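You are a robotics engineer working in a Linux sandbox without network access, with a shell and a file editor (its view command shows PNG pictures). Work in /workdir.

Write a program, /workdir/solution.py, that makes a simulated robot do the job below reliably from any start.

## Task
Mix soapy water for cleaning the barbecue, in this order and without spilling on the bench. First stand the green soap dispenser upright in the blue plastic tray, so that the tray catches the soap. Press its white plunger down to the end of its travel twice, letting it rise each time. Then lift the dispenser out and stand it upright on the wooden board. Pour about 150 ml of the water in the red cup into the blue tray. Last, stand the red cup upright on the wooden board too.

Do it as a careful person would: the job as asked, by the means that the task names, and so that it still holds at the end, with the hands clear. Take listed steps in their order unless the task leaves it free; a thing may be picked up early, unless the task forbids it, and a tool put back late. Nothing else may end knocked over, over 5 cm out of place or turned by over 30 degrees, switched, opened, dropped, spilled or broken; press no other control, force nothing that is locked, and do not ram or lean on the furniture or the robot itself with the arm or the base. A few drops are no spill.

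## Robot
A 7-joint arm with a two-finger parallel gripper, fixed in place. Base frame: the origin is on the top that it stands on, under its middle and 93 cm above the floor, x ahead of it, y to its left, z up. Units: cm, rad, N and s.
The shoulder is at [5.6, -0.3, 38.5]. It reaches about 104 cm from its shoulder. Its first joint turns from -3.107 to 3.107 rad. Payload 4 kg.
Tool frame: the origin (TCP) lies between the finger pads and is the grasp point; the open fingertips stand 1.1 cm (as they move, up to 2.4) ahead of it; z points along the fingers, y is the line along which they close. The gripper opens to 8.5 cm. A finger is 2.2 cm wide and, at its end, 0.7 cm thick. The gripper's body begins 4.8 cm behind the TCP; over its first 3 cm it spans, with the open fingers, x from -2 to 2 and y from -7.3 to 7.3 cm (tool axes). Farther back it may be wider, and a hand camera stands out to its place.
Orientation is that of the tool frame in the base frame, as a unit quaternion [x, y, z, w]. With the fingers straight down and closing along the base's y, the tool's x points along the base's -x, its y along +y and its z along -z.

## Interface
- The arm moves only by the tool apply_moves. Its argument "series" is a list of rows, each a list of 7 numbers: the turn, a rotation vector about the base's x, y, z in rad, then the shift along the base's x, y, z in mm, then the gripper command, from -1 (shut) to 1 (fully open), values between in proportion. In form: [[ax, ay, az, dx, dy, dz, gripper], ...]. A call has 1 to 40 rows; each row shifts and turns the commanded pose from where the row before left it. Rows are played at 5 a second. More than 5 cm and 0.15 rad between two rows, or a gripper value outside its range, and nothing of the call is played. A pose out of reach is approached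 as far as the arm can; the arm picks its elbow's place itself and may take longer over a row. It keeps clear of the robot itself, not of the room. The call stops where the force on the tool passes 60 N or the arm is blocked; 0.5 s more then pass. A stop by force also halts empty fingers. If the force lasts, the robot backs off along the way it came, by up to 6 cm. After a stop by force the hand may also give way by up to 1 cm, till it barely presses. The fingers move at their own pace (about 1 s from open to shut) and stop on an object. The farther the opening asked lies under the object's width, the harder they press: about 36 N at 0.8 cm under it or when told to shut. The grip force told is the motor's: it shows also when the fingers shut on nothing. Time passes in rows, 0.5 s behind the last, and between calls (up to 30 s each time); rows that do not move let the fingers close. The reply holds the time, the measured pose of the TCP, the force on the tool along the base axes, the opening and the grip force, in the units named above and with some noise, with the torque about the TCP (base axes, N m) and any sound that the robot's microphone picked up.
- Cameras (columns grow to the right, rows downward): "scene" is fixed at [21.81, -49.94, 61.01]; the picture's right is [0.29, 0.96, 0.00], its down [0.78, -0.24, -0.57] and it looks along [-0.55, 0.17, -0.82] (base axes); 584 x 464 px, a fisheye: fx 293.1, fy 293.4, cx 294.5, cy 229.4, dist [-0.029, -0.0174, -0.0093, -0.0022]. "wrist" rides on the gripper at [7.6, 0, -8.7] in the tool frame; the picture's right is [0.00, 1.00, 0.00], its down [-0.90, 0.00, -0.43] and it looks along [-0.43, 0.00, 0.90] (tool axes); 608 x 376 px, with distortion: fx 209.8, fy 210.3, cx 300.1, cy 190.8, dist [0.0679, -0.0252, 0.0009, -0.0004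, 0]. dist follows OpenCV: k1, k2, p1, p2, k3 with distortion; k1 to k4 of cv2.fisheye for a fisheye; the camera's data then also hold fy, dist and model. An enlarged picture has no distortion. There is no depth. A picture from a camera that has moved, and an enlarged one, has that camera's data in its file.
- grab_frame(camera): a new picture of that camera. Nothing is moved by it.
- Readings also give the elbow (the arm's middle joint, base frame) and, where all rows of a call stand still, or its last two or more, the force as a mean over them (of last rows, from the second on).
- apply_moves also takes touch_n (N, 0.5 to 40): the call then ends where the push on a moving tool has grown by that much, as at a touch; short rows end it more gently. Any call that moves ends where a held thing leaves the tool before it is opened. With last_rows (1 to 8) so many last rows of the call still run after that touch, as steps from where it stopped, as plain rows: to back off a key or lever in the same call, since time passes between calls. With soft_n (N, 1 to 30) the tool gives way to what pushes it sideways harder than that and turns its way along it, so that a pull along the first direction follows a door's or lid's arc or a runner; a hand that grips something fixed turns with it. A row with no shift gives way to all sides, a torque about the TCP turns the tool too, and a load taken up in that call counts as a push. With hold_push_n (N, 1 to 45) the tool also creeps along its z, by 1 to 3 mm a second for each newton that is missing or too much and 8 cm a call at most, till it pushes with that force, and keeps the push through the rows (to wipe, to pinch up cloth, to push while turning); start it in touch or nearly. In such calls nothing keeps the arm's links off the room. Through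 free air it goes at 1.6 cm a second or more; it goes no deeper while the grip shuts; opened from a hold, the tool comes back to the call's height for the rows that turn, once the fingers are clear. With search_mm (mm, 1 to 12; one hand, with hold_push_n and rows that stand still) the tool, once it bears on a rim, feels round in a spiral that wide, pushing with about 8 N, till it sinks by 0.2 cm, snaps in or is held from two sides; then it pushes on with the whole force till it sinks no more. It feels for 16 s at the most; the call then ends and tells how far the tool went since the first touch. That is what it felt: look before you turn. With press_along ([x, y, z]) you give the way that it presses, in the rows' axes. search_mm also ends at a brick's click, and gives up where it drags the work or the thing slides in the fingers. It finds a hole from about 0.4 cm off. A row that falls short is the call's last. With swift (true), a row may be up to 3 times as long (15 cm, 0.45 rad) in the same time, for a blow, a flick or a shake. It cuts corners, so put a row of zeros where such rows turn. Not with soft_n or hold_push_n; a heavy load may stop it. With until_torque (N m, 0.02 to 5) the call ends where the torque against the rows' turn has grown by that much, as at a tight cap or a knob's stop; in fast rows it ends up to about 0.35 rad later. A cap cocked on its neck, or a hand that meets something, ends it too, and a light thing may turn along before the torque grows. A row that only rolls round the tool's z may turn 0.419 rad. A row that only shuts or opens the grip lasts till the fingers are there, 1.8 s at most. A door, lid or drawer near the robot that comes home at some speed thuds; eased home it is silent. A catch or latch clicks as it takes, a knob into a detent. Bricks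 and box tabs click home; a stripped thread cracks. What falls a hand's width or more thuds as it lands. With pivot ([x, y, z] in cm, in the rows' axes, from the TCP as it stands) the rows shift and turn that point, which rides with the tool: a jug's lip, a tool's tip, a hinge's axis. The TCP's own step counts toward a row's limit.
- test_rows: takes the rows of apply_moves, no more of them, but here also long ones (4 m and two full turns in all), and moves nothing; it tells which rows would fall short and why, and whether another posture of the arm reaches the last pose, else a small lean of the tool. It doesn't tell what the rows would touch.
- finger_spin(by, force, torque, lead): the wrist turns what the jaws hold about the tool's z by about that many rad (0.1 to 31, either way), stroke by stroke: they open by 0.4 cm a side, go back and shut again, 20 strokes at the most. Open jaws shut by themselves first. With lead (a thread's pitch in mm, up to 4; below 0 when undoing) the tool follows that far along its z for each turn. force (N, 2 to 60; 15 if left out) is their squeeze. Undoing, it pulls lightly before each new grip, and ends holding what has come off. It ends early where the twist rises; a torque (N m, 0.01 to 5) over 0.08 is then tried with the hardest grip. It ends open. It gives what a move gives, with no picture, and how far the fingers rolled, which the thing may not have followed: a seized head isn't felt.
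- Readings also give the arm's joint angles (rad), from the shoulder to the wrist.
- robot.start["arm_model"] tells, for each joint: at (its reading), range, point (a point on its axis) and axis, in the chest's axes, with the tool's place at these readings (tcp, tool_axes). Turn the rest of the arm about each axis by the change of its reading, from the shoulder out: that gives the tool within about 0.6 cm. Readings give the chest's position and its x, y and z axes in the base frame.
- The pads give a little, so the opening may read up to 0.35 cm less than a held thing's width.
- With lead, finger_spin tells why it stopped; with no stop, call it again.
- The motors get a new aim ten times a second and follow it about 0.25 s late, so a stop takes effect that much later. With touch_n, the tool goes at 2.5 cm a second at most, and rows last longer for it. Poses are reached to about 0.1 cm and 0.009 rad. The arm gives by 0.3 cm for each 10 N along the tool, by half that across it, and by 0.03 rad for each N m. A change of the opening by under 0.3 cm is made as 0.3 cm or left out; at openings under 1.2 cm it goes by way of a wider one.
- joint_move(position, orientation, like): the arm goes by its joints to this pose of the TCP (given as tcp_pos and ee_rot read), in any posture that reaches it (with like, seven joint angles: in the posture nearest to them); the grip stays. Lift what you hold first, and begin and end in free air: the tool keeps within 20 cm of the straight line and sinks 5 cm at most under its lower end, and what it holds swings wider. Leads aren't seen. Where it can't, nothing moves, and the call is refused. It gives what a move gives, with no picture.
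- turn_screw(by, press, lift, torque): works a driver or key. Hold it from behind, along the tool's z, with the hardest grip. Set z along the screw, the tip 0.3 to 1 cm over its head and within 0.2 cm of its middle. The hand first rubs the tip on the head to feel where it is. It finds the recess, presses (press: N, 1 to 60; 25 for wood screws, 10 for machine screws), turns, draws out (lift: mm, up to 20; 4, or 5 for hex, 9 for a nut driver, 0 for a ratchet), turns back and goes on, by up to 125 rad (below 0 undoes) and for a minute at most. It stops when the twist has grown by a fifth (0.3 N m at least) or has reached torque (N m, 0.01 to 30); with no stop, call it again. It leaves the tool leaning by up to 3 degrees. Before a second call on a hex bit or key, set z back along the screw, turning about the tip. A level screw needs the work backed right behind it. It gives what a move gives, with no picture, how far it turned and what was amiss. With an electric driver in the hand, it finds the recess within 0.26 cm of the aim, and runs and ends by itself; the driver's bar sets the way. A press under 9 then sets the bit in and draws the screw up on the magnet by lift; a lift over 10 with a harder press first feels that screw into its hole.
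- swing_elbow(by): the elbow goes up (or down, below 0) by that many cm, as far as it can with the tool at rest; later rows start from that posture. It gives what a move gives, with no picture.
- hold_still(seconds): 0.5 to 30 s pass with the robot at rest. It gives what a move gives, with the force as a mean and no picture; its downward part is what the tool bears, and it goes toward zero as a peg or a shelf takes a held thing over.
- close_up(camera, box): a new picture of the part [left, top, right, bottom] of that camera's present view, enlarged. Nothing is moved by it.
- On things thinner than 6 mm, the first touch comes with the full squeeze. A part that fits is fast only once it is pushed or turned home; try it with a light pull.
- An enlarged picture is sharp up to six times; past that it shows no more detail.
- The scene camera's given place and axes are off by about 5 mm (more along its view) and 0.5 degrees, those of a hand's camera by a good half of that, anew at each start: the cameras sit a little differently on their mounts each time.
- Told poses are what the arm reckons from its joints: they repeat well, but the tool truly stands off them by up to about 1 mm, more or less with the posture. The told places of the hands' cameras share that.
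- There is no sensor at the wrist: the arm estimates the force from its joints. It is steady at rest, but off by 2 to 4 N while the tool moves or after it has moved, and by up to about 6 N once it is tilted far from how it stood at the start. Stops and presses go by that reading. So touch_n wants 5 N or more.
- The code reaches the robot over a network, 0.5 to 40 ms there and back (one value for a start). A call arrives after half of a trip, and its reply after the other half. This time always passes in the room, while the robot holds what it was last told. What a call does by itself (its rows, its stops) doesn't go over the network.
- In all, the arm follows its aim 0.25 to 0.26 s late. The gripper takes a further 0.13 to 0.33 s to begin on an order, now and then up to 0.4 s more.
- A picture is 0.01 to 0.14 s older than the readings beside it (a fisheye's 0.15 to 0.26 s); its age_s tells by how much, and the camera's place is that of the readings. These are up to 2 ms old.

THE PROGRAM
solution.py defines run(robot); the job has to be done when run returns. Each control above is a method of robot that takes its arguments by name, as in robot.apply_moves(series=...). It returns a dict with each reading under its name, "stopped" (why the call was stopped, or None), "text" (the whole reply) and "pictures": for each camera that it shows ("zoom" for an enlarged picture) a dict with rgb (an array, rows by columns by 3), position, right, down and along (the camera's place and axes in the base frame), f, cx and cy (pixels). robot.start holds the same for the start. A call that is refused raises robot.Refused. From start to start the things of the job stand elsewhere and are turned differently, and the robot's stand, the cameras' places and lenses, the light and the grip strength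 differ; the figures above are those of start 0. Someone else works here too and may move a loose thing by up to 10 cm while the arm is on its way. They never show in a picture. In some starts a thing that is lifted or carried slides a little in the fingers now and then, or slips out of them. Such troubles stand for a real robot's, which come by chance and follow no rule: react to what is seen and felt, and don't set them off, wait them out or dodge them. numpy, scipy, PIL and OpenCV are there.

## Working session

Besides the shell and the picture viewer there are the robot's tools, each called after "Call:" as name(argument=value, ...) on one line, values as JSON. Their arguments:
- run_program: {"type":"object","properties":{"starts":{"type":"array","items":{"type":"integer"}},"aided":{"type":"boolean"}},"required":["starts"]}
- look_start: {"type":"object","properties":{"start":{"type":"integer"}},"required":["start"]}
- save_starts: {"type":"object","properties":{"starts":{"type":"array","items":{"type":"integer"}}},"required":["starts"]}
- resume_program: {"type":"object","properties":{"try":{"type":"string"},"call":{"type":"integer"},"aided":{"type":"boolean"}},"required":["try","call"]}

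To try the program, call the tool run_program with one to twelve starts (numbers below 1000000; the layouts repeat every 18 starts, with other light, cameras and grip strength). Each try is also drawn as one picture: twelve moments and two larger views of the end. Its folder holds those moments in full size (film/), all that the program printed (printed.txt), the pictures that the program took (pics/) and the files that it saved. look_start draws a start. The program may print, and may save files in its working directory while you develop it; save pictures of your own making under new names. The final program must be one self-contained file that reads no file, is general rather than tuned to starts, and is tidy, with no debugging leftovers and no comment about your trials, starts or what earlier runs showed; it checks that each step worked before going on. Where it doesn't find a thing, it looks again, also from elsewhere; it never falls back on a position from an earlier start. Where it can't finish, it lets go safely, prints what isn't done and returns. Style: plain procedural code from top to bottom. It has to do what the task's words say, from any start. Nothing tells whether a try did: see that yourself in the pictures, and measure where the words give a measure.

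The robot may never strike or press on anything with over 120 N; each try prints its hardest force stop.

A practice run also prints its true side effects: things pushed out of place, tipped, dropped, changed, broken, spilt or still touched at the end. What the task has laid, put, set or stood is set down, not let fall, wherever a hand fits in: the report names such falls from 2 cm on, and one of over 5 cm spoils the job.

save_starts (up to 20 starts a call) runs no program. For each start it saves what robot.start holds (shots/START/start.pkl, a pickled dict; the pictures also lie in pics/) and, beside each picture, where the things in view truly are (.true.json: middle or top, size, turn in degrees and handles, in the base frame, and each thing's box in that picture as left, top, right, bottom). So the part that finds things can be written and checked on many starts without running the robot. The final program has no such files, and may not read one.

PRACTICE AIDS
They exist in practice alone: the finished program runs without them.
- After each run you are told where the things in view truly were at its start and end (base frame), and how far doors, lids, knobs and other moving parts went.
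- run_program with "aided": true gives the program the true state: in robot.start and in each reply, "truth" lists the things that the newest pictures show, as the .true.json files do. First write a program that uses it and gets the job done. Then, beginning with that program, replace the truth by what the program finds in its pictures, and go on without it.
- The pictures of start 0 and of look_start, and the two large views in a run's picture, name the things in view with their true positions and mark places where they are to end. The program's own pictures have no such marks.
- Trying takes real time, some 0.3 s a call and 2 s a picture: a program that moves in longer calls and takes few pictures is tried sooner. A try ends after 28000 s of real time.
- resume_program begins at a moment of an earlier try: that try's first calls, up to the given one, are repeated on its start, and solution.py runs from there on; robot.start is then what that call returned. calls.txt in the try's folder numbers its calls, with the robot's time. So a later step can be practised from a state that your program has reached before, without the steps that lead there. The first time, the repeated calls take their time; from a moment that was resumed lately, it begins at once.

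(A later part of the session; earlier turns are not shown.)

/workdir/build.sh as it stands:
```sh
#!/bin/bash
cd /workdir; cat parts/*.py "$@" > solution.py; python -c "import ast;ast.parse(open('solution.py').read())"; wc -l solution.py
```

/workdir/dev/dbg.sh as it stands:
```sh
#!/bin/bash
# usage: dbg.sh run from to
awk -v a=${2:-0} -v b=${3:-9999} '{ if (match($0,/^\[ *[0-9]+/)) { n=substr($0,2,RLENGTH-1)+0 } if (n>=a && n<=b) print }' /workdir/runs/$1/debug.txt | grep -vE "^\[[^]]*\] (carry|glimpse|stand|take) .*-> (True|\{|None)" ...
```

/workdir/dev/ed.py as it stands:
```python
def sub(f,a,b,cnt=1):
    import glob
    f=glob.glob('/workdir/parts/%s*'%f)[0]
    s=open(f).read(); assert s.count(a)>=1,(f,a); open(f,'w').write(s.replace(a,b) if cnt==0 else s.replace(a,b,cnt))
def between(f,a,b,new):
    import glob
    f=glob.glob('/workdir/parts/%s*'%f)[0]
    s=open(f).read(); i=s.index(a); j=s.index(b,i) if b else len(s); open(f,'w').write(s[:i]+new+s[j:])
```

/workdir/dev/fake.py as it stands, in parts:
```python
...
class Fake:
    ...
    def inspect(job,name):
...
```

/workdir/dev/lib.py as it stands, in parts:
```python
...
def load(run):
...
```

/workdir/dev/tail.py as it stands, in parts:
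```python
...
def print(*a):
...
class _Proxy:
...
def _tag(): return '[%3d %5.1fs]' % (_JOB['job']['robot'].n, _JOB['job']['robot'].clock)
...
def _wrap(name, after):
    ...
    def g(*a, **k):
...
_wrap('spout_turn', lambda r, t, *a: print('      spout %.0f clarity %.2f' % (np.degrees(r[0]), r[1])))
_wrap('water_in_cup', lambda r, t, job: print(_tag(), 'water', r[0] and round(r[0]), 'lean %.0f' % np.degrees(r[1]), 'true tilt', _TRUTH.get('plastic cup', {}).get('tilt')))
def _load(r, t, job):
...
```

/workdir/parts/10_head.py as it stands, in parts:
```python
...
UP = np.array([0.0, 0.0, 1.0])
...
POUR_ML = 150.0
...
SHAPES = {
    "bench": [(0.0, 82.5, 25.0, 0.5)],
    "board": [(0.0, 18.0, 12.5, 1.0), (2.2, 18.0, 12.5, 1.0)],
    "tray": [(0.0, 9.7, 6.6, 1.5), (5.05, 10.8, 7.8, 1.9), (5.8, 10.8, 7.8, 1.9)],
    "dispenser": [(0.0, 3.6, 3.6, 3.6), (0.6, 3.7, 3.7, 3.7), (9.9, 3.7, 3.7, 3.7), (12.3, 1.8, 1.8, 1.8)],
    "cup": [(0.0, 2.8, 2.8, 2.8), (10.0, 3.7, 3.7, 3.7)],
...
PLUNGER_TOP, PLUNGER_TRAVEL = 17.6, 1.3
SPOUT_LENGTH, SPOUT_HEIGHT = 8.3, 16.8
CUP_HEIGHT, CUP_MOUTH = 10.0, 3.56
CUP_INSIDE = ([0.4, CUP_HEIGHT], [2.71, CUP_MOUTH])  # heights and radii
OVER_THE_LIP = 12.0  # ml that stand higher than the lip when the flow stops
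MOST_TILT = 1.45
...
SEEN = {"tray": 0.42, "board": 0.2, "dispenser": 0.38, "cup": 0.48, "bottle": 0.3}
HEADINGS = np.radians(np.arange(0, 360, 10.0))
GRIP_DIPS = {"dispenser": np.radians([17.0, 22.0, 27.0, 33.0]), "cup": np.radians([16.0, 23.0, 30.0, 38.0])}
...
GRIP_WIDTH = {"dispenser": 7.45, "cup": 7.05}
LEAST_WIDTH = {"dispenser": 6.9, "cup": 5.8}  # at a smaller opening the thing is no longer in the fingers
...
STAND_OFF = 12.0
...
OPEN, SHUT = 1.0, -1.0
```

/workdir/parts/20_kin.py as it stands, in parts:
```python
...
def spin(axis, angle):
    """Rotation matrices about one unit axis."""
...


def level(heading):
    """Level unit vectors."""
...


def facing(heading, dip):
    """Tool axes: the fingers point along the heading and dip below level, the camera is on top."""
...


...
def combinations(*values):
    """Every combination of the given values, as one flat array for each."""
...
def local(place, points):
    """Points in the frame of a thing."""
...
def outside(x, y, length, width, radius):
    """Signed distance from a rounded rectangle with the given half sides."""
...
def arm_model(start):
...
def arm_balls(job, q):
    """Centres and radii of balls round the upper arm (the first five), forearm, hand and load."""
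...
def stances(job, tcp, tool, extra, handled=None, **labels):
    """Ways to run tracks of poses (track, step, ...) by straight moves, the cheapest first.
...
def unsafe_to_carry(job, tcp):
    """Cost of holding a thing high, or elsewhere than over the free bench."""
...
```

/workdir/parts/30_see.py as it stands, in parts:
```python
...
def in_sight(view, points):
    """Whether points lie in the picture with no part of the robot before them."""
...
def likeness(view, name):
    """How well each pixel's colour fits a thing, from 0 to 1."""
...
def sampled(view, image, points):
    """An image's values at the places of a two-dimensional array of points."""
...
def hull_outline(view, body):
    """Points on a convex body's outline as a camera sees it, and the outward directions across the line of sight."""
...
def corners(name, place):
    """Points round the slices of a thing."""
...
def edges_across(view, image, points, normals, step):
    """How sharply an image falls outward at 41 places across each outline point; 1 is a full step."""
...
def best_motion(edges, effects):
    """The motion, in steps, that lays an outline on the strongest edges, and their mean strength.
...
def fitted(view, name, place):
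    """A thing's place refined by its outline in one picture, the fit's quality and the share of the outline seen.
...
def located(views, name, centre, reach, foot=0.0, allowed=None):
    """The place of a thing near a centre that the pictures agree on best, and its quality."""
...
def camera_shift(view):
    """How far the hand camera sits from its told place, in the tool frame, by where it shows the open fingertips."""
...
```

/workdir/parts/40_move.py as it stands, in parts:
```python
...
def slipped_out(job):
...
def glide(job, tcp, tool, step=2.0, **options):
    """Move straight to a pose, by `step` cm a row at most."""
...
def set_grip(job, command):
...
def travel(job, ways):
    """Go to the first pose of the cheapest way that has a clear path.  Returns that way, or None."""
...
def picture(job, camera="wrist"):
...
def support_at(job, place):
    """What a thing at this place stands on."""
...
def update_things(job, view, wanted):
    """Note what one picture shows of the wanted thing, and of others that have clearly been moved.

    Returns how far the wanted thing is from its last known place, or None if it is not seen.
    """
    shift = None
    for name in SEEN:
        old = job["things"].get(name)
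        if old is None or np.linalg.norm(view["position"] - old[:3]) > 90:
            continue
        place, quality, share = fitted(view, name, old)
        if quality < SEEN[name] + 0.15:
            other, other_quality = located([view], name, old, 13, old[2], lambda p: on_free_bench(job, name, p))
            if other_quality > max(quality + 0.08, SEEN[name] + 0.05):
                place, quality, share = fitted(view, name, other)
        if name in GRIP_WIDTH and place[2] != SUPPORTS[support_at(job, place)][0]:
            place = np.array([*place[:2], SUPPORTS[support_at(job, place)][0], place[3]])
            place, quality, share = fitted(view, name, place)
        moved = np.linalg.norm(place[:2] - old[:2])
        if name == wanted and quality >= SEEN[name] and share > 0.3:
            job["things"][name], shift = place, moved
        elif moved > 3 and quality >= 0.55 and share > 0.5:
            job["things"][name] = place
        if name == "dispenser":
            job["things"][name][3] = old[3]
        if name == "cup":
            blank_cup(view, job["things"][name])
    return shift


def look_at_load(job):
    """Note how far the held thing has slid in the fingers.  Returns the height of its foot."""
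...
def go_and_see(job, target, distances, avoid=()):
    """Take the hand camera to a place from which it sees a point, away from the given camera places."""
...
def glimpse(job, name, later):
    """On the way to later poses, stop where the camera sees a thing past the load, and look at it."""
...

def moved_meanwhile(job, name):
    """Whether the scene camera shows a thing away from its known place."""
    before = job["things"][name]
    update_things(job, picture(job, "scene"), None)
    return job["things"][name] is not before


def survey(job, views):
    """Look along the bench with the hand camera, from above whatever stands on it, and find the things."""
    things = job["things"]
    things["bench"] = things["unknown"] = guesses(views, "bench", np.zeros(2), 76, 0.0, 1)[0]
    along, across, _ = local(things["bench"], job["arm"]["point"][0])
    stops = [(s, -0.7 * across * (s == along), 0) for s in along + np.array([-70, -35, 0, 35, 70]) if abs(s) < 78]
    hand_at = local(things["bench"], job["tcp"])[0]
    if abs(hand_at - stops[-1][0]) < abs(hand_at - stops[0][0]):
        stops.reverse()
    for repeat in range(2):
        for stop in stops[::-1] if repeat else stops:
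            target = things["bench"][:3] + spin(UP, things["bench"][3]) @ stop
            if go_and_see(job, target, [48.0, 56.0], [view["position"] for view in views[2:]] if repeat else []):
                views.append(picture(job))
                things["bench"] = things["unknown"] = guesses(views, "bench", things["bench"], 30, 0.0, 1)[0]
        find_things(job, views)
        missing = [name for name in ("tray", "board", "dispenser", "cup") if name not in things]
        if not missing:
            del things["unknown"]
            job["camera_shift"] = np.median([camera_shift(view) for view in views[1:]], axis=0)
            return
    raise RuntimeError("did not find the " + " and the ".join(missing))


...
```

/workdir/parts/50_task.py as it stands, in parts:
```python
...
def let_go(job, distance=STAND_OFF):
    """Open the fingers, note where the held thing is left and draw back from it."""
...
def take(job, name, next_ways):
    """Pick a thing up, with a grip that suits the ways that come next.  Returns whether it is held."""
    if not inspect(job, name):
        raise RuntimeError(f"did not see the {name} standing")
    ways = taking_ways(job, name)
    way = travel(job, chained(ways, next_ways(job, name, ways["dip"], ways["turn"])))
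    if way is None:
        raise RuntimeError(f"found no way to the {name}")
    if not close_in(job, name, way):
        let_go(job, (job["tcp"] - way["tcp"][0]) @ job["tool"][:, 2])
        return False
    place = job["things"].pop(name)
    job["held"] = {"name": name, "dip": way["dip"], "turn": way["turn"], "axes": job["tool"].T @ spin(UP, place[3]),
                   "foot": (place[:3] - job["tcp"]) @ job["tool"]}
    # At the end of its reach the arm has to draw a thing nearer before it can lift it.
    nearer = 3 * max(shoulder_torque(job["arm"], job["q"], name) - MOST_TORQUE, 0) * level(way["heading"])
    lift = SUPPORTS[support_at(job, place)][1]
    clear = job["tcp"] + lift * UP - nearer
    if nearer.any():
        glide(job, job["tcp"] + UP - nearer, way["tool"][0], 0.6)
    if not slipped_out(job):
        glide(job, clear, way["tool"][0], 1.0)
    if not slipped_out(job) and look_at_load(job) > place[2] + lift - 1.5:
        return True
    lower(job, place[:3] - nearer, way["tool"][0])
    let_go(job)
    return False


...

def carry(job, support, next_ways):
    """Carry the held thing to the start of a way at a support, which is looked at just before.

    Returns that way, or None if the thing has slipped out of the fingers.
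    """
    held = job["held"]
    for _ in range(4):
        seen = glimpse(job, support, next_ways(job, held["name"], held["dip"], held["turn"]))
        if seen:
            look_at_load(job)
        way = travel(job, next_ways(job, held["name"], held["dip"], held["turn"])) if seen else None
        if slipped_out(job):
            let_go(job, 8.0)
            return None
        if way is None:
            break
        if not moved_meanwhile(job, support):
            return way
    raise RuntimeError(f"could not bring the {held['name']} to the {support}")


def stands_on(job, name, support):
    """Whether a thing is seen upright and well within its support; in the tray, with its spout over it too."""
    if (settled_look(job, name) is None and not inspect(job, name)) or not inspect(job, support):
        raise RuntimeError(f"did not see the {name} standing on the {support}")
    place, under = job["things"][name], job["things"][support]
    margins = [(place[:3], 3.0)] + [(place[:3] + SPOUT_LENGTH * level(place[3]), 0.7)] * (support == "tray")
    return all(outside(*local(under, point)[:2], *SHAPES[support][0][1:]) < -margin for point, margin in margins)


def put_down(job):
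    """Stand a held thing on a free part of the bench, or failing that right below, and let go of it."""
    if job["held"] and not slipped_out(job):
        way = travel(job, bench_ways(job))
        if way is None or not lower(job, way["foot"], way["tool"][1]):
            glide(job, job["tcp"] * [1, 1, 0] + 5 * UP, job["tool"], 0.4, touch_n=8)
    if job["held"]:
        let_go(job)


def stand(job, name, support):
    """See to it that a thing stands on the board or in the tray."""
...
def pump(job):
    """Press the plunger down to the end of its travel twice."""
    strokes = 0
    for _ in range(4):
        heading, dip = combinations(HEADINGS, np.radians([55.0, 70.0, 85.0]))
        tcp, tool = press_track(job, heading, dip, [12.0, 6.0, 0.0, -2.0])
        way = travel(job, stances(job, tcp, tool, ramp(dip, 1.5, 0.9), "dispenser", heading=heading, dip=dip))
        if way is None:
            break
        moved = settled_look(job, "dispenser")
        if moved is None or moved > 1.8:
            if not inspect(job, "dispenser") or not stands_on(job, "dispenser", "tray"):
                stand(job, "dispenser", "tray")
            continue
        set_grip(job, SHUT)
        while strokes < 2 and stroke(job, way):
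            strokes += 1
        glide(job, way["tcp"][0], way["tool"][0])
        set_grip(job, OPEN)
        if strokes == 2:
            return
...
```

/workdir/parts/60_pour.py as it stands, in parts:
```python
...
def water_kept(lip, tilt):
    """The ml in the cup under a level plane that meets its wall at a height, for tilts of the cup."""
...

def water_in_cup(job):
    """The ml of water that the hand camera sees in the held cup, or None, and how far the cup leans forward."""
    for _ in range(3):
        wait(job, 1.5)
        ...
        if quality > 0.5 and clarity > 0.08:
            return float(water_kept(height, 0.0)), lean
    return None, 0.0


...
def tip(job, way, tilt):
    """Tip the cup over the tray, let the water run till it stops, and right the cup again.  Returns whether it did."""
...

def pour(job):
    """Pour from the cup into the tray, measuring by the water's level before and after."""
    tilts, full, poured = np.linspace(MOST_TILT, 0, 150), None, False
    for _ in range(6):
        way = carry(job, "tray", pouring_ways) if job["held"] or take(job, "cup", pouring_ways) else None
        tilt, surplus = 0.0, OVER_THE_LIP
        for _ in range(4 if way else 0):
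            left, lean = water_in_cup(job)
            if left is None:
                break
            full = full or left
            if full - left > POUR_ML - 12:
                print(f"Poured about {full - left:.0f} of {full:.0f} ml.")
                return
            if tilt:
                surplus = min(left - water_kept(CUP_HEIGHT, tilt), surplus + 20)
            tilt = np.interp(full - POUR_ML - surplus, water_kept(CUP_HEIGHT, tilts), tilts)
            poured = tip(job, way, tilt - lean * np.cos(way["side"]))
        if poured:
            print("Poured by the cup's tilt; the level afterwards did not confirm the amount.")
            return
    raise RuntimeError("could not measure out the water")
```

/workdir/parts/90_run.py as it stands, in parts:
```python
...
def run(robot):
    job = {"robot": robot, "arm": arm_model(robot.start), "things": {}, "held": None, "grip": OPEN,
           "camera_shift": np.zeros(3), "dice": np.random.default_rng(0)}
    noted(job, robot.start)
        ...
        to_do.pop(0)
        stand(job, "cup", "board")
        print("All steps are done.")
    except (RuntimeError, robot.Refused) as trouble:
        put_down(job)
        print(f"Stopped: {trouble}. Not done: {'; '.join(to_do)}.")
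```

```bash
cd /workdir/dev && python - <<'EOF'
from ed import *
sub('10','''SPOUT_LENGTH, SPOUT_HEIGHT = 8.3, 16.8
''','''SPOUT_LENGTH, SPOUT_HEIGHT = 8.3, 16.8
BALANCE = 6.0  # the height of the dispenser's middle
''')
between('40','def moved_meanwhile(','def survey(','''def scene_shift(job, name, view):
    """How far the scene camera shows the tray or the board from where it showed it last, or None if it can't tell."""
    place, _ = located([view], name, job["things"][name], 14)
    if place is None:
        return None
    place, quality, share = fitted(view, name, place)
    if quality < SEEN[name] + 0.08 or share < 0.2:
        return None
    before, job["scene"][name] = job["scene"].get(name), place
    return None if before is None else np.linalg.norm(place[:2] - before[:2])


''')
sub('40','''            job["camera_shift"] = np.median([camera_shift(view) for view in views[1:]], axis=0)
''','''            job["camera_shift"] = np.median([camera_shift(view) for view in views[1:]], axis=0)
            for name in ("tray", "board"):
                scene_shift(job, name, views[0])
''')
sub('90','''"things": {}, "held": None, "grip": OPEN,
           "camera_shift"''','''"things": {}, "scene": {}, "held": None, "grip": OPEN,
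           "camera_shift"''')
sub('40','share > 0.3:','share > 0.2:')
between('50','def carry(','def put_down(','''def carry(job, support, next_ways):
    """Carry the held thing to the start of a way at a support, making sure that the support is where it was seen.

    Returns that way, or None if the thing has slipped out of the fingers.
    """
    held = job["held"]
    shift = scene_shift(job, support, picture(job, "scene"))
    for _ in range(4):
        ways = next_ways(job, held["name"], held["dip"], held["turn"])
        if shift is None or shift > 1.2:
            seen = glimpse(job, support, ways)
            if seen:
                look_at_load(job)
            ways = next_ways(job, held["name"], held["dip"], held["turn"]) if seen else None
        way = ways and travel(job, ways)
        if slipped_out(job):
            let_go(job, 8.0)
            return None
        if way is None:
            break
        shift = scene_shift(job, support, picture(job, "scene"))
        if shift is None or shift < 2.0:
            return way
    raise RuntimeError(f"could not bring the {held['name']} to the {support}")


def stands_on(job, name, support):
    """Whether a thing is seen upright and well within its support; in the tray, with its spout over it too."""
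    if not inspect(job, name):
        return False
    if update_things(job, job["view"], support) is None and not inspect(job, support):
        raise RuntimeError(f"did not see the {support}")
    place, under = job["things"][name], job["things"][support]
    margins = [(place[:3], 3.0)] + [(place[:3] + SPOUT_LENGTH * level(place[3]), 0.7)] * (support == "tray")
    return all(outside(*local(under, point)[:2], *SHAPES[support][0][1:]) < -margin for point, margin in margins)


''')
sub('50','''            if not inspect(job, "dispenser") or not stands_on(job, "dispenser", "tray"):''','''            if not stands_on(job, "dispenser", "tray"):''')
sub('50','''        raise RuntimeError(f"did not see the {name} standing")
''','''        if name != "dispenser" or not set_upright(job):
            survey(job, [picture(job, "scene"), picture(job)])
        return False
''')
sub('90','''        stand(job, "cup", "board")
''','''        stand(job, "cup", "board")
        to_do = ["leave the dispenser standing on the board"]
        if not stands_on(job, "dispenser", "board"):
            stand(job, "dispenser", "board")
''')
between('60','def pour(job)',None,'''def pour(job):
    """Pour from the cup into the tray, measuring by the water's level before and after."""
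    tilts, full, poured = np.linspace(MOST_TILT, 0, 150), None, False
    for _ in range(6):
        way = carry(job, "tray", pouring_ways) if job["held"] or take(job, "cup", pouring_ways) else None
        left, lean = water_in_cup(job, way) if way else (None, 0.0)
        full, surplus = full or left, OVER_THE_LIP
        for _ in range(4):
            if left is None or full - left > POUR_ML - 12:
                break
            tilt = np.interp(full - POUR_ML - surplus, water_kept(CUP_HEIGHT, tilts), tilts) - lean
            poured = tip(job, way, tilt) or poured
            leans = lean
            left, lean = water_in_cup(job, way)
            if left is not None:
                surplus = min(left - water_kept(CUP_HEIGHT, tilt + min(lean, leans)), surplus + 10)
        if left is not None and full - left > POUR_ML - 12:
            print(f"Poured about {full - left:.0f} of {full:.0f} ml.")
            return
        if poured:
            print("Poured by the cup's tilt; the level afterwards did not confirm the amount.")
            return
    raise RuntimeError("could not measure out the water")
''')
sub('60','''            leans = lean
            left, lean = water_in_cup(job, way)
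''','''            earlier, (left, lean) = lean, water_in_cup(job, way)
''')
sub('60','min(lean, leans)','min(lean, earlier)')
sub('60','''def water_in_cup(job):
    """The ml of water that the hand camera sees in the held cup, or None, and how far the cup leans forward."""''','''def water_in_cup(job, way):
    """The ml of water that the hand camera sees in the held cup, or None, and the cup's lean the way it will tip."""''')
sub('60','return float(water_kept(height, 0.0)), lean','return float(water_kept(height, 0.0)), lean * np.cos(way["side"])')
open('/workdir/parts/55_upright.py','w').write('''

# ---------------------------------------------------------------- a toppled dispenser

def axes_about(axis):
    """A thing's axes with its z along the given axis and its x as far down as can be."""
    down = axis[2] * axis - UP + 1e-6 * np.roll(axis, 1)
    down /= np.linalg.norm(down)
    return np.column_stack([down, np.cross(axis, down), axis])


def toppled_fit(views, middle, axis, steps, turn_too=True):
    """The dispenser's middle and axis, refined by its outline in several pictures, and the fit's quality."""
    body = corners("dispenser", np.zeros(4)) - BALANCE * UP
    for step, turning in zip(*combinations(steps, range(1 + turn_too))):
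        axes, edges, effects = axes_about(axis), [], []
        for view in views:
            points, normals = hull_outline(view, middle + body @ axes.T)
            edges.append(edges_across(view, likeness(view, "dispenser"), points, normals, step)
                         * in_sight(view, points)[:, None])
            effects.append(np.cross(points - middle, normals) @ axes[:, :2] / BALANCE if turning else normals)
        motion, quality = best_motion(np.vstack(edges), np.vstack(effects))
        if turning:
            axis = Rotation.from_rotvec(axes[:, :2] @ motion * step / BALANCE).apply(axis)
        else:
            middle = middle + step * motion
    return middle, axis, quality


def toppled_pose(views, near):
    """The middle and the axis of the dispenser, however it lies near a place, and the fit's quality."""
    x, y, z = combinations(near[0] + np.arange(-25, 26), near[1] + np.arange(-25, 26), np.arange(3.5, 10))
    points = np.stack([x, y, z], -1)[None]
    green = sum(sampled(view, cv2.GaussianBlur(likeness(view, "dispenser"), (0, 0), 9), points) for view in views)
    heading, rise = combinations(HEADINGS[::3], [0.0, 0.6, 1.2])
    fits = [toppled_fit(views, points[0, green.argmax()] + 0.8 * axis, axis, [0.3])
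            for axis in np.cos(rise)[:, None] * level(heading) + np.sin(rise)[:, None] * UP]
    fits = [toppled_fit(views, *fit[:2], [0.2, 0.15, 0.1, 0.1]) for fit in sorted(fits, key=lambda fit: -fit[2])[:8]]
    white = [np.mean([sampled(view, likeness(view, "white"), (middle + (SPOUT_HEIGHT - BALANCE) * axis)[None, None])
                      for view in views]) for middle, axis, _ in fits]
    return fits[np.argmax([fit[2] + 0.15 * head for fit, head in zip(fits, white)])]


def righting_ways(job, middle, axis):
    """Ways to grip the toppled dispenser at its middle, lift it and swing it upright."""
    dip, roll, heading = combinations(GRIP_DIPS["dispenser"][1:3], HEADINGS[::2], HEADINGS[::3])
    grip = axes_about(axis) @ facing(roll, dip)
    swing = Rotation.from_matrix(facing(heading, dip) @ grip.swapaxes(-1, -2)).as_rotvec()
    shares = [0, 0, 0, 0, 0.2, 0.4, 0.6, 0.8, 1]
    tool = np.stack([Rotation.from_rotvec(share * swing).as_matrix() @ grip for share in shares], 1)
    tcp = np.stack([middle - back * STAND_OFF * grip[..., 2] for back in (1, 0.5, 0)]
                   + [np.broadcast_to([*middle[:2], 16.5], swing.shape)] * 6, 1)
    extra = 0.5 * np.linalg.norm(swing, axis=1) + 4 * np.abs(grip[:, 2, 1]) + unsafe_to_carry(job, tcp[:, -1])
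    if support_at(job, middle) == "tray":
        job = dict(job, things={name: place for name, place in job["things"].items() if name != "tray"})
    return stances(job, tcp, tool, extra, "dispenser", dip=dip)


def set_upright(job):
    """Look for the dispenser lying near its last place and stand it on the bench.  Returns whether it lay there."""
    near, views = job["things"]["dispenser"][:3], []
    for _ in range(3):
        if go_and_see(job, near + 4 * UP, [38.0, 46.0], [view["position"] for view in views]):
            views.append(picture(job))
    middle, axis, quality = toppled_pose(views, near) if len(views) > 1 else (near, UP, 0.0)
    if quality < 0.3:
        return False
    for name in ("tray", "board"):
        update_things(job, views[-1], name)
    job["things"]["dispenser"] = np.array([*middle[:2], 0.0, np.arctan2(axis[1], axis[0])])
    way = travel(job, righting_ways(job, middle, axis)) if axis[2] < 0.98 else None
    if way is None:
        return False
    middle, axis, _ = toppled_fit([picture(job)], middle, axis, [0.15, 0.06], turn_too=False)
    blocked = glide(job, middle - STAND_OFF * way["tool"][0][:, 2], way["tool"][0], 0.5)
    if not blocked and not glide(job, middle, way["tool"][0], 0.5, touch_n=8):
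        set_grip(job, 2 * (LEAST_WIDTH["dispenser"] - 0.3) / 8.5 - 1)
    if abs(job["width"] - GRIP_WIDTH["dispenser"]) > 0.5:
        let_go(job)
        return True
    axes = facing(0.0, way["dip"]).T
    job["held"] = {"name": "dispenser", "dip": way["dip"], "turn": 0.0, "axes": axes, "foot": -BALANCE * axes[:, 2]}
    del job["things"]["dispenser"]
    for tcp, tool in zip(way["tcp"][3:], way["tool"][3:]):
        if not slipped_out(job):
            glide(job, tcp, tool, 1.0)
    if not slipped_out(job):
        look_at_load(job)
    put_down(job)
    return True
''')
s=open('tail.py').read()
s=s.replace("lambda r, t, job: print(_tag(), 'water'","lambda r, t, job, way: print(_tag(), 'water'")
s=s.replace("#EXTRA","""_wrap('scene_shift', lambda r, t, job, name, view: print(_tag(), 'scene', name, r if r is None else '%.1f' % r))
def _lying(r, t, *a, **k):
    T, P = _TRUTH.get('dish soap dispenser'), _TRUTH.get('dish soap pump')
    print('   toppled', r[0], r[1], 'q%.2f %.1fs' % (r[2], t), *(('true', T['centre'], T['tilt'], 'pump', P and P['centre']) if T else ()))
_wrap('toppled_pose', _lying)
_wrap('set_upright', lambda r, t, job: print(_tag(), 'set_upright', r))
#EXTRA""")
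open('tail.py','w').write(s)
EOF
cat > topple.py <<'EOF'

# dev: drop the dispenser on purpose once, to practise the recovery
_carry = carry; _done = []
def carry(job, support, next_ways):
    if _done: return _carry(job, support, next_ways)
    _done.append(1)
    rng = np.random.default_rng(int(1000 * abs(job['tcp'][0])))
    kind = KIND if KIND is not None else rng.integers(4)
    h = job['held']; th = job['things']
    if kind < 2:
        heading = np.arctan2(job['tool'][1, 2], job['tool'][0, 2]); axis = level(heading + rng.choice([0, np.pi, .7, 2.4]))
        glide(job, job['tcp'] + 0 * UP, spin(axis, 0.75) @ job['tool'], 1.0)
    else:
        name = 'tray' if kind == 2 else 'board'; p = th[name]; L, W = SHAPES[name][-1][1:3]
        sx, sy, heading = combinations([-.3, 0, .3], [-1, 1], HEADINGS)
        foot = p[:3] + np.column_stack([sx * L, sy * (W + (rng.uniform(-1.5, 1.5) if kind == 2 else 1.0)), 0 * sx + 8.0]) @ spin(UP, p[3]).T
        tool = facing(heading, h['dip']); tcp = foot - tool @ h['foot']
        travel(job, stances(job, tcp[:, None], tool[:, None], 3 * unsafe_to_carry(job, tcp)))
    print(_tag(), 'DROP kind', kind)
    set_grip(job, OPEN); job['width'] = 6.0
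    let_go(job, 8.0)
    return None
def pump(job): raise RuntimeError('test over')
KIND = None
EOF
cd .. && ./build.sh dev/tail.py dev/topple.py
```

```text
1484 solution.py
```

Call:
run_program(starts=[15,1,2,3,6,10], aided=true)

```text
start 15: the program ran to its end; ended at 162 s after 105 calls; force stops 0; side effects: none; picture: runs/022_start15/film.png
truly, at the start (base frame, cm): dish soap dispenser middle [58.3, 44.3, 6.6], turned 2.0 degrees; blue plastic tray middle [35.0, 43.9, 2.8], turned -141.0 degrees; dish soap pump middle [58.4, 43.1, 16.5], slid to -0.0 (shut 0.0, open 1.3); wooden board middle [35.5, 7.9, 1.1], turned -139.0 degrees; plastic cup middle [63.5, 55.7, 5.0], turned 73.0 degrees
truly, at the end (base frame, cm): dish soap dispenser middle [32.7, 41.9, 7.0], turned 162.0 degrees; blue plastic tray middle [35.0, 43.9, 2.8], turned -142.0 degrees; dish soap pump middle [33.1, 43.1, 16.9], slid to -0.0 (shut 0.0, open 1.3); wooden board middle [35.5, 7.9, 1.1], turned -139.0 degrees; plastic cup middle [63.5, 55.7, 5.0], turned 73.0 degrees
truly, parts that move: dish soap pump slides from 0 (shut) to 13 (open) mm: -0 at the start, -0 to -0 on the way, -0 at the end
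stop 42 the held thing left the tool; the comman
Stopped: test over. Not done: press its plunger twice; stand the dispenser on the board; pour the water into the tray; stand the cup on the board.

start 1: the program ran to its end; ended at 125 s after 80 calls; force stops 0; side effects: none; picture: runs/022_start1/film.png
truly, at the start (base frame, cm): dish soap dispenser middle [21.1, 31.6, 6.6], turned 127.0 degrees; blue plastic tray middle [25.2, 53.4, 2.8], turned -124.0 degrees; dish soap pump middle [22.1, 32.4, 16.5], slid to -0.0 (shut 0.0, open 1.3); wooden board middle [64.8, 69.2, 1.1], turned 18.0 degrees; plastic cup middle [5.1, 36.8, 5.0], turned 118.0 degrees; washing-up liquid middle [-18.3, 17.0, 11.3], turned 135.0 degrees
truly, at the end (base frame, cm): dish soap dispenser middle [23.2, 50.6, 7.0], turned 145.0 degrees; blue plastic tray middle [25.2, 53.4, 2.8], turned -124.0 degrees; dish soap pump middle [23.9, 51.6, 16.9], slid to -0.0 (shut 0.0, open 1.3); wooden board middle [64.8, 69.2, 1.1], turned 18.0 degrees; plastic cup middle [5.1, 36.8, 5.0], turned 118.0 degrees
truly, parts that move: dish soap pump slides from 0 (shut) to 13 (open) mm: -0 at the start, -0 to -0 on the way, -0 at the end
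stop 1 the arm was blocked (arm near the robot'
Stopped: test over. Not done: press its plunger twice; stand the dispenser on the board; pour the water into the tray; stand the cup on the board.

start 2: the program ran to its end; ended at 172 s after 109 calls; force stops 0; side effects: soap bottle tipped; soap bottle on the floor; spilled 3 ml or g; soap bottle was dropped, not set down; picture: runs/022_start2/film.png
truly, at the start (base frame, cm): dish soap dispenser middle [28.8, -34.6, 6.6], turned -128.0 degrees; blue plastic tray middle [49.1, -39.0, 2.8], turned 62.0 degrees; dish soap pump middle [27.8, -33.8, 16.5], slid to -0.0 (shut 0.0, open 1.3); wooden board middle [72.8, -65.4, 1.1], turned -51.0 degrees; plastic cup middle [27.2, -13.0, 5.0], turned 14.0 degrees
truly, at the end (base frame, cm): blue plastic tray middle [49.1, -39.0, 2.8], turned 62.0 degrees; wooden board middle [72.8, -65.4, 1.1], turned -51.0 degrees; plastic cup middle [27.2, -13.0, 5.0], turned 14.0 degrees
truly, parts that move: dish soap pump slides from 0 (shut) to 13 (open) mm: -0 at the start, -0 to -0 on the way, -0 at the end
Stopped: did not find the dispenser. Not done: stand the dispenser in the tray; press its plunger twice; stand the dispenser on the board; pour the water into the tray; stand the cup on the board.

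start 3: the program ran to its end; ended at 132 s after 93 calls; force stops 0; side effects: none; picture: runs/022_start3/film.png
truly, at the start (base frame, cm): dish soap dispenser middle [32.7, 12.1, 6.6], turned 105.0 degrees; blue plastic tray middle [58.2, 8.8, 2.8], turned -153.0 degrees; dish soap pump middle [33.9, 12.4, 16.5], slid to -0.0 (shut 0.0, open 1.3); wooden board middle [102.3, 8.3, 1.1], turned -78.0 degrees; plastic cup middle [15.0, 31.7, 5.0], turned -56.0 degrees; washing-up liquid middle [5.0, 32.3, 11.3], turned 90.0 degrees
truly, at the end (base frame, cm): dish soap dispenser middle [54.9, 7.7, 7.0], turned 103.0 degrees; blue plastic tray middle [58.2, 8.8, 2.8], turned -153.0 degrees; dish soap pump middle [56.1, 8.0, 16.9], slid to -0.0 (shut 0.0, open 1.3); wooden board middle [102.3, 8.3, 1.1], turned -78.0 degrees; plastic cup middle [15.0, 31.7, 5.0], turned -56.0 degrees
truly, parts that move: dish soap pump slides from 0 (shut) to 13 (open) mm: -0 at the start, -0 to -0 on the way, -0 at the end
Stopped: test over. Not done: press its plunger twice; stand the dispenser on the board; pour the water into the tray; stand the cup on the board.

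start 6: the program ran to its end; ended at 737 s after 504 calls; force stops 0; side effects: soap bottle tipped; soap bottle was dropped, not set down; dish soap dispenser was let fall 7 cm into its place; picture: runs/022_start6/film.png
truly, at the start (base frame, cm): dish soap dispenser middle [5.7, -24.3, 6.6], turned -68.0 degrees; blue plastic tray middle [8.9, -42.6, 2.8], turned 11.0 degrees; dish soap pump middle [4.6, -24.8, 16.5], slid to -0.0 (shut 0.0, open 1.3); wooden board middle [11.0, -84.4, 1.1], turned -150.0 degrees; plastic cup middle [33.7, 1.1, 5.0], turned -74.0 degrees
truly, at the end (base frame, cm): dish soap dispenser middle [-2.0, -35.3, 3.7], turned -71.0 degrees; blue plastic tray middle [9.3, -43.6, 2.8], turned 17.0 degrees; dish soap pump middle [-11.8, -36.8, 3.5], slid to -0.0 (shut 0.0, open 1.3); wooden board middle [11.0, -84.4, 1.1], turned -150.0 degrees; plastic cup middle [33.7, 1.1, 5.0], turned -74.0 degrees; washing-up liquid middle [25.0, 17.1, 11.3], turned 0.0 degrees
truly, parts that move: dish soap pump slides from 0 (shut) to 13 (open) mm: -0 at the start, -0 to -0 on the way, -0 at the end; top bench drawer slides from 0 (shut) to 330 (open) mm: 0 at the start, 0 to 0 on the way, 0 at the end
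Stopped: could not stand the dispenser on the tray. Not done: stand the dispenser in the tray; press its plunger twice; stand the dispenser on the board; pour the water into the tray; stand the cup on the board.

start 10: the program ran to its end; ended at 434 s after 297 calls; force stops 0; side effects: none; picture: runs/022_start10/film.png
truly, at the start (base frame, cm): dish soap dispenser middle [47.9, 0.1, 6.6], turned 166.0 degrees; blue plastic tray middle [49.1, 24.6, 2.8], turned 89.0 degrees; dish soap pump middle [48.2, 1.3, 16.5], slid to -0.0 (shut 0.0, open 1.3); wooden board middle [82.8, 11.6, 1.1], turned 140.0 degrees; plastic cup middle [32.8, 29.9, 5.0], turned -69.0 degrees
truly, at the end (base frame, cm): dish soap dispenser middle [49.5, 21.0, 7.0], turned -169.0 degrees; blue plastic tray middle [49.1, 24.6, 2.8], turned 88.0 degrees; dish soap pump middle [49.3, 22.3, 16.9], slid to -0.0 (shut 0.0, open 1.3); wooden board middle [82.8, 11.6, 1.1], turned 140.0 degrees; plastic cup middle [32.8, 29.9, 5.0], turned -69.0 degrees
truly, parts that move: dish soap pump slides from 0 (shut) to 13 (open) mm: -0 at the start, -0 to -0 on the way, -0 at the end; top bench drawer slides from 0 (shut) to 330 (open) mm: 0 at the start, 0 to 0 on the way, 0 at the end
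Stopped: test over. Not done: press its plunger twice; stand the dispenser on the board; pour the water into the tray; stand the cup on the board.
```

```bash
cd /workdir && for s in 15 1 2 3 6 10; do echo "== $s"; grep -E "DROP|toppled|set_upright|STOPPED|REFUSED|scene|lower|Trace|Error" runs/022_start$s/debug.txt | sed -E "s/ \[\] ->//; s/  +/ /g; s/ w .*//" | cut -c1-190 | head -16; done
```

```text
== 15
[ 26 41.3s] scene tray None
[ 26 41.3s] scene board None
 STOPPED 42 joint_move the held thing left the tool; the commanded pose is now the measured one clock: 69.1 | tcp_pos: [59.17, 29.69, 13.29] | ee_rot: [0.878, -0.031, 0.478, 0.021] | wrist_f
[ 42 69.1s] DROP kind 2
[ 67 107.0s] scene tray 0.5
[ 93 144.5s] scene tray 0.4
[ 99 151.9s] lower True tcp [32.73 41.96 8.64]
== 1
 STOPPED 1 joint_move the arm was blocked (arm near the robot's body); the commanded pose is now the measured one clock: 1.8 | tcp_pos: [-1.62, 39.15, 41.61] | ee_rot: [0.043, 0.998, 0.02, -
[ 13 18.5s] scene tray None
[ 13 18.5s] scene board None
[ 33 54.4s] DROP kind 0
[ 60 94.8s] scene tray 0.0
[ 70 108.0s] scene tray 0.1
[ 74 115.5s] lower True tcp [22.88 50.68 8.05]
== 2
[ 14 19.9s] scene tray None
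[ 14 19.9s] scene board None
[ 31 50.2s] DROP kind 0
 toppled [ 11.45 -61.74 9.5 ] [ 0.87 -0.5 0. ] q0.00 2.3s true [52.0, -167.4, -89.2] 90 pump [43.5, -162.3, -89.8]
[ 68 103.0s] set_upright False
== 3
[ 13 17.2s] scene tray None
[ 13 17.2s] scene board None
[ 31 49.1s] DROP kind 1
[ 53 79.8s] scene tray 0.1
[ 61 90.0s] scene tray 4.9
[ 79 108.8s] scene tray 0.2
[ 83 115.6s] lower True tcp [54.87 7.39 7.92]
== 6
[ 19 27.3s] scene tray None
[ 19 27.3s] scene board None
[ 39 63.5s] DROP kind 0
 toppled [ -1.46 -35.29 3.57] [-0.95 -0.3 -0.02] q0.61 2.3s true [-2.0, -35.3, 3.7] 90 pump [-11.8, -36.8, 3.5]
[116 169.2s] set_upright False
[138 201.9s] scene tray 1.3
[138 201.9s] scene board 0.0
 toppled [ -1.46 -35.31 3.5 ] [-0.95 -0.3 -0.02] q0.59 2.3s true [-2.0, -35.3, 3.7] 90 pump [-11.8, -36.8, 3.5]
[186 270.0s] set_upright False
[208 302.8s] scene tray 0.0
[208 302.8s] scene board 0.0
 toppled [ -1.42 -35.3 3.71] [-0.95 -0.3 -0.02] q0.61 2.3s true [-2.0, -35.3, 3.7] 90 pump [-11.8, -36.8, 3.5]
[258 372.6s] set_upright False
[283 409.7s] scene tray 0.0
[283 409.7s] scene board 0.0
 toppled [ -1.38 -35.3 3.46] [-0.95 -0.3 -0.01] q0.60 2.3s true [-2.0, -35.3, 3.7] 90 pump [-11.8, -36.8, 3.5]
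== 10
 REFUSED 19 joint_move it found no way there; nothing moved
[ 28 41.7s] scene tray None
[ 28 41.7s] scene board None
 REFUSED 33 joint_move it found no way there; nothing moved
[ 67 102.2s] DROP kind 2
 toppled [69.43 20.86 6.13] [ 0.26 -0.96 0.05] q0.71 2.3s true [69.5, 20.4, 5.9] 90 pump [73.4, 11.3, 6.0]
[245 355.3s] lower True tcp [68.72 -1.89 6.31]
[247 359.4s] set_upright True
[268 391.9s] scene tray None
[285 415.6s] scene tray None
[291 423.5s] lower True tcp [49.38 20.81 8.01]
```

```bash
cd /workdir && dev/dbg.sh 022_start10 67 246 140 | grep -v "^ spout" | head -60; grep -c "near the robot" runs/0*/debug.txt | grep -v ":0"; grep STOPPED runs/022_start1/debug.txt | cut -c1-600; head -3 runs/022_start1/calls.txt | cut -c1-400
```

```text
[ 67 102.2s] travel {cost: 1.89} tcp [58.16 21.16 15.33] w 7.49 q [-0.12 1.11 0. 1.54 1.9 -1.21 -0.52]
[ 67 102.2s] DROP kind 2
[ 70 107.0s] let_go None tcp [58.2 13.86 19.15] w 8.51 q [-0.23 1.05 0.05 1.51 2.01 -1.35 -0.57]
[ 72 109.9s] travel {cost: 0.87} tcp [59.96 11.06 31.46] w 8.51 q [ 0.21 0.72 0.46 1.25 2.44 -1.44 -1.05]
[ 73 109.9s] look disp(-1.78,2.56,-27) q0.58 s1.00 m9.1 
[ 75 111.2s] look disp(-1.80,2.59,-27) q0.58 s1.00 m0.0 
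[ 85 130.9s] travel {dip: 0.58, turn: -0.31, heading: 5.41, cost: 3.08} tcp [60.12 32.12 14.13] w 8.51 q [ 1.13 1.29 0.46 1.02 0.56 1.21 -2.
[ 86 130.9s] look disp(-2.94,5.14,-171) q0.47 s1.00 m2.8 
[ 88 132.2s] look disp(-2.96,5.18,-171) q0.47 s1.00 m0.0 
[ 88 132.2s] close_in [dispenser] -> False tcp [60.12 32.13 14.14] w 8.51 q [ 1.13 1.29 0.46 1.02 0.56 1.21 -2.1 ]
[ 90 134.4s] let_go None tcp [60.12 32.13 14.14] w 8.51 q [ 1.13 1.29 0.46 1.02 0.56 1.21 -2.1 ]
[ 90 134.4s] take [dispenser] -> False tcp [60.12 32.13 14.14] w 8.51 q [ 1.13 1.29 0.46 1.02 0.56 1.21 -2.1 ]
[ 96 145.7s] travel {cost: 0.84} tcp [55.19 26.93 31.47] w 8.51 q [ 0.34 0.5 -0.45 1.66 0.72 0.8 -1.16]
[ 97 145.7s] look disp(-1.69,2.63,-171) q0.43 s1.00 m2.8 
[ 99 147.0s] look disp(-1.19,-0.17,-171) q0.45 s1.00 m2.8 
[101 148.3s] look disp(-0.44,-0.92,-171) q0.53 s1.00 m1.1 
[103 149.5s] look disp(-1.19,-0.17,-171) q0.45 s1.00 m1.1 
[105 150.8s] look disp(-0.44,-0.92,-171) q0.53 s1.00 m1.1 
[107 152.1s] look disp(-1.21,-0.19,-171) q0.45 s1.00 m1.1 
[113 162.9s] travel {cost: 1.2} tcp [60.66 2.93 37.54] w 8.51 q [-0.31 0.54 0.02 1.46 2.38 -1.23 -1.3 ]
[114 162.9s] look disp(-1.54,2.38,-171) q0.64 s1.00 m2.6 
[116 164.2s] look disp(-1.51,2.40,-171) q0.64 s1.00 m0.0 
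[129 187.0s] travel {dip: 0.58, turn: -0.87, heading: 5.93, cost: 2.54} tcp [57.34 27.58 14.11] w 8.51 q [ 0.94 1.01 0.01 1.82 -1.49 -0.93 0
[130 187.0s] look disp(-2.99,2.94,-173) q0.39 s1.00 m1.6 
[132 188.2s] look disp(-2.99,2.98,-173) q0.39 s1.00 m0.0 
[134 190.5s] look disp(-2.95,2.76,-173) q0.42 s1.00 m0.2 
[136 196.2s] close_in [dispenser] -> False tcp [65.28 24.43 7.76] w 6.67 q [ 0.81 1.18 0.08 1.67 -1.34 -0.83 0.33]
[138 200.1s] let_go None tcp [56.92 27.52 13.46] w 8.51 q [ 0.95 1.02 0.02 1.83 -1.49 -0.93 0.35]
[138 200.1s] take [dispenser] -> False tcp [56.92 27.52 13.46] w 8.51 q [ 0.95 1.02 0.02 1.83 -1.49 -0.93 0.35]
[142 206.9s] travel {cost: 1.06} tcp [55.33 24.28 31.54] w 8.51 q [-0.13 0.77 -1.25 1.7 -1.92 -1.16 1.68]
[143 206.9s] look disp(-1.77,2.53,-179) q0.45 s1.00 m2.5 
[145 208.2s] look disp(-1.79,2.49,-179) q0.45 s1.00 m0.0 
[151 219.8s] travel {cost: 1.71} tcp [60.74 3.7 23.24] w 8.51 q [-0.41 0.85 -0. 1.67 -1.14 1.12 2.44]
[152 219.8s] look disp(-2.11,1.52,163) q0.50 s1.00 m1.0 
[154 221.0s] look disp(-2.11,1.52,163) q0.49 s1.00 m0.0 
[159 230.2s] travel {cost: 2.85} tcp [65.05 19.2 41.6 ] w 8.51 q [ 0.25 0.67 -0.02 0.88 -0.09 1.44 0.61]
[160 230.2s] look disp(0.41,-0.55,163) q0.53 s1.00 m3.3 
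[162 231.4s] look disp(0.41,-0.57,163) q0.52 s1.00 m0.0 
[169 245.2s] travel {dip: 0.58, turn: -0.42, heading: 5.41, cost: 2.5} tcp [63.25 27.71 16.31] w 8.51 q [ 1.07 1.22 0.47 1.12 0.61 1.11 -2.0
[170 245.2s] look disp(-0.66,1.14,177) q0.51 s1.00 m2.0 
[172 246.5s] look disp(-0.61,1.10,177) q0.52 s1.00 m0.1 
[172 246.5s] close_in [dispenser] -> False tcp [63.26 27.72 16.34] w 8.51 q [ 1.07 1.22 0.47 1.12 0.61 1.11 -2.08]
[174 248.7s] let_go None tcp [63.22 27.82 16.32] w 8.51 q [ 1.07 1.22 0.47 1.12 0.61 1.11 -2.08]
[174 248.7s] take [dispenser] -> False tcp [63.22 27.82 16.32] w 8.51 q [ 1.07 1.22 0.47 1.12 0.61 1.11 -2.08]
[179 257.3s] travel {cost: 1.08} tcp [64.89 20.78 35.63] w 8.51 q [-0.1 0.93 -1.21 1.05 0.96 1.48 -0.68]
[180 257.3s] look disp(-0.10,2.60,177) q0.47 s1.00 m1.6 
[182 258.5s] look disp(-0.12,2.62,177) q0.47 s1.00 m0.0 
[188 270.4s] travel {cost: 1.56} tcp [59.2 5.29 25.49] w 8.51 q [-0.39 0.72 -0. 1.89 1.82 -0.99 -0.66]
[189 270.4s] look disp(-2.20,1.74,-145) q0.53 s1.00 m2.3 
[191 271.7s] look disp(-2.20,1.74,-145) q0.53 s1.00 m0.0 
[195 279.3s] travel {cost: 1.64} tcp [47.62 22.18 35.33] w 8.51 q [ 0.76 0.18 -0.04 2.12 1.05 0.56 -1.63]
[196 279.3s] look disp(-2.33,2.30,165) q0.47 s1.00 m0.6 
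[198 280.6s] look disp(-2.31,2.30,165) q0.46 s1.00 m0.0 
[199 281.6s] travel {cost: 4.52} tcp [47.54 22.66 35.31] w 8.51 q [ 0.77 0.19 -0.04 2.11 1.04 0.58 -1.64]
[200 281.6s] look disp(-2.33,2.32,163) q0.46 s1.00 m0.0 
[201 283.9s] travel {cost: 0.9} tcp [49.65 25.8 27.05] w 8.51 q [ 0.9 0.47 0.03 2.03 1.21 0.62 -2.07]
[207 292.9s] travel {cost: 1.04} tcp [64.03 5.22 27.06] w 8.51 q [-0.24 0.79 0.04 1.36 2.35 -1.2 -1.1 ]
[211 298.5s] travel {cost: 1.91} tcp [65. 20.14 41.06] w 8.51 q [ 0.64 0.77 0.92 0.91 2.41 -1.57 -2.23]
 toppled [69.43 20.86 6.13] [ 0.26 -0.96 0.05] q0.71 2.3s true [69.5, 20.4, 5.9] 90 pump [73.4, 11.3, 6.0]
[212 298.5s] look tray(0.33,-0.00,1) q0.97 s0.50 m0.5 
runs/022_start1/debug.txt:1
  STOPPED 1 joint_move the arm was blocked (arm near the robot's body); the commanded pose is now the measured one clock: 1.8 | tcp_pos: [-1.62, 39.15, 41.61] | ee_rot: [0.043, 0.998, 0.02, -0.042] | wrist_force: [0.7, 0.1, 0.3] | moment: [0.03, 0.08, -0.08] | width: 8.52 | grip_force: 0.0 | joint angles: [1.662, 0.183, -0.047, 1.627, -0.07, 1.278, 1.367] | elbow: [5.8, 7.59, 79.92] | the forearm leant on something, up to 5 N | che
1 1.8 s joint_move
2 3.7 s joint_move
3 5.5 s joint_move
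```

```bash
cd /workdir/dev && python - <<'EOF'
from lib import *
for run in ('022_start1','017_start1'):
    L=load(run); arm=arm_model(L); print(run, arm['at'])
    q=arm['at']
    for n,name,k,r in L['log'][:4]:
        if name!='joint_move': continue
        print(n,np.array(k['like']),np.array(r['joint angles']),r['elbow'],r['stopped'])
        for s in (0,.5,1):
            c,rad=arm_balls({'arm':arm,'held':None},q+s*(np.array(k['like'])-q)); g=np.hypot(c[:,0]+6.5,c[:,1]-17)-4-rad; i=g.argmin(); print('   mast gap %.1f'%g[i],i,c[i])
        q=np.array(r['joint angles'])
    print(L['log'][0][3]['text'][-250:])
EOF
grep -l "leant" /workdir/runs/*/debug.txt; python - <<'EOF'
import pickle,glob
for f in sorted(glob.glob('/workdir/runs/0[12]*/log.pkl')):
    if f[14:17]<'017': continue
    L=pickle.load(open(f,'rb'))
    for n,name,k,r in L['log']:
        t=r.get('text','')
        if 'leant' in t: i=t.index('leant'); print(f[14:-8],n,name,t[i-14:i+45].replace('\n','|'),r['elbow'],r['tcp_pos'])
EOF
```

```text
022_start1 [ 1.69  0.18 -0.05  1.61  0.01  1.36  1.4 ]
1 [1.26 0.4  0.1  1.49 0.01 1.05 1.34] [ 1.66  0.18 -0.05  1.63 -0.07  1.28  1.37] [5.8, 7.59, 79.92] the arm was blocked (arm near the robot's body); the commanded pose is now the measured one
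   mast gap 2.2 6 [ 2.72 22.54 76.56]
   mast gap 2.9 4 [ 4.51 12.4  78.76]
   mast gap 6.2 4 [ 8.68 16.92 77.01]
2 [ 1.35  0.26 -0.44  1.81  0.15  1.31  1.55] [ 1.34  0.26 -0.44  1.81  0.15  1.31  1.55] [8.99, 10.2, 79.2] None
   mast gap 2.7 5 [ 4.62 15.19 78.01]
   mast gap 3.5 5 [ 5.6  16.26 76.79]
   mast gap 4.7 6 [ 5.02 23.71 72.11]
3 [ 0.99  0.49 -0.84  1.92  0.47  1.57  1.47] [ 0.98  0.49 -0.85  1.93  0.47  1.57  1.46] [17.4, 15.79, 75.8] None
   mast gap 4.8 6 [ 5.11 23.72 72.11]
   mast gap 5.8 20 [-0.86 27.35 41.22]
   mast gap 6.2 20 [ 3.52 23.92 39.8 ]
4 [ 0.71  0.66 -1.28  1.75  0.67  1.81  1.17] [ 0.71  0.64 -1.25  1.75  0.66  1.79  1.19] [25.32, 15.4, 72.58] None
   mast gap 6.1 20 [ 3.53 23.8  39.77]
   mast gap 8.9 20 [ 5.06 26.45 41.1 ]
   mast gap 12.4 20 [ 7.3  29.11 43.06]
earm leant on something, up to 5 N
chest position: [0.0, 0.01, 38.48]
chest axes: [[1.0, 0.0, 0.0], [0.0, 1.0, 0.0], [0.0, 0.0, 1.0]]
stops so far: 1
stopped: the arm was blocked (arm near the robot's body); the commanded pose is now the measured one
017_start1 [ 1.69  0.18 -0.05  1.61  0.01  1.36  1.4 ]
1 [ 1.25  0.36 -0.03  1.51 -0.18  1.15  1.22] [ 1.67  0.18 -0.05  1.62 -0.05  1.3   1.37] [5.8, 7.49, 79.92] the arm was blocked (arm near the robot's body); the commanded pose is now the measured one
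   mast gap 2.2 6 [ 2.72 22.54 76.56]
   mast gap 3.3 4 [ 4.44 11.31 79.07]
   mast gap 5.7 4 [ 8.09 14.91 77.87]
3 [ 1.51  0.22 -0.04  1.68  0.25  1.02  0.96] [ 1.48  0.22 -0.07  1.68  0.26  1.02  0.95] [7.29, 8.9, 79.6] None
   mast gap 2.5 5 [ 4.47 15.06 78.1 ]
   mast gap 3.7 5 [ 5.74 15.78 77.58]
   mast gap 4.1 4 [ 3.93  9.01 79.62]
4 [ 1.34  0.25 -0.03  1.75  0.56  0.74  0.54] [ 1.36  0.25 -0.01  1.75  0.55  0.74  0.55] [8.8, 10.09, 79.2] None
   mast gap 4.3 4 [ 4.14  8.97 79.64]
   mast gap 4.5 4 [ 4.9   9.86 79.46]
   mast gap 4.8 4 [ 5.78 10.68 79.27]
5 [ 1.17  0.29 -0.03  1.81  0.86  0.46  0.13] [ 1.17  0.29 -0.03  1.81  0.87  0.46  0.13] [11.22, 10.8, 78.78] None
   mast gap 4.6 4 [ 5.64 10.82 79.23]
   mast gap 5.4 4 [ 6.83 11.44 79.06]
   mast gap 6.5 4 [ 8.12 11.93 78.87]
, 1.372]
elbow: [5.8, 7.49, 79.92]
chest position: [0.0, 0.01, 38.48]
chest axes: [[1.0, 0.0, 0.0], [0.0, 1.0, 0.0], [0.0, 0.0, 1.0]]
stops so far: 1
stopped: the arm was blocked (arm near the robot's body); the commanded pose is now the measured one
/workdir/runs/022_start1/debug.txt
022_start1 1 joint_move ]|the forearm leant on something, up to 5 N|chest position: [5.8, 7.59, 79.92] [-1.62, 39.15, 41.61]
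```

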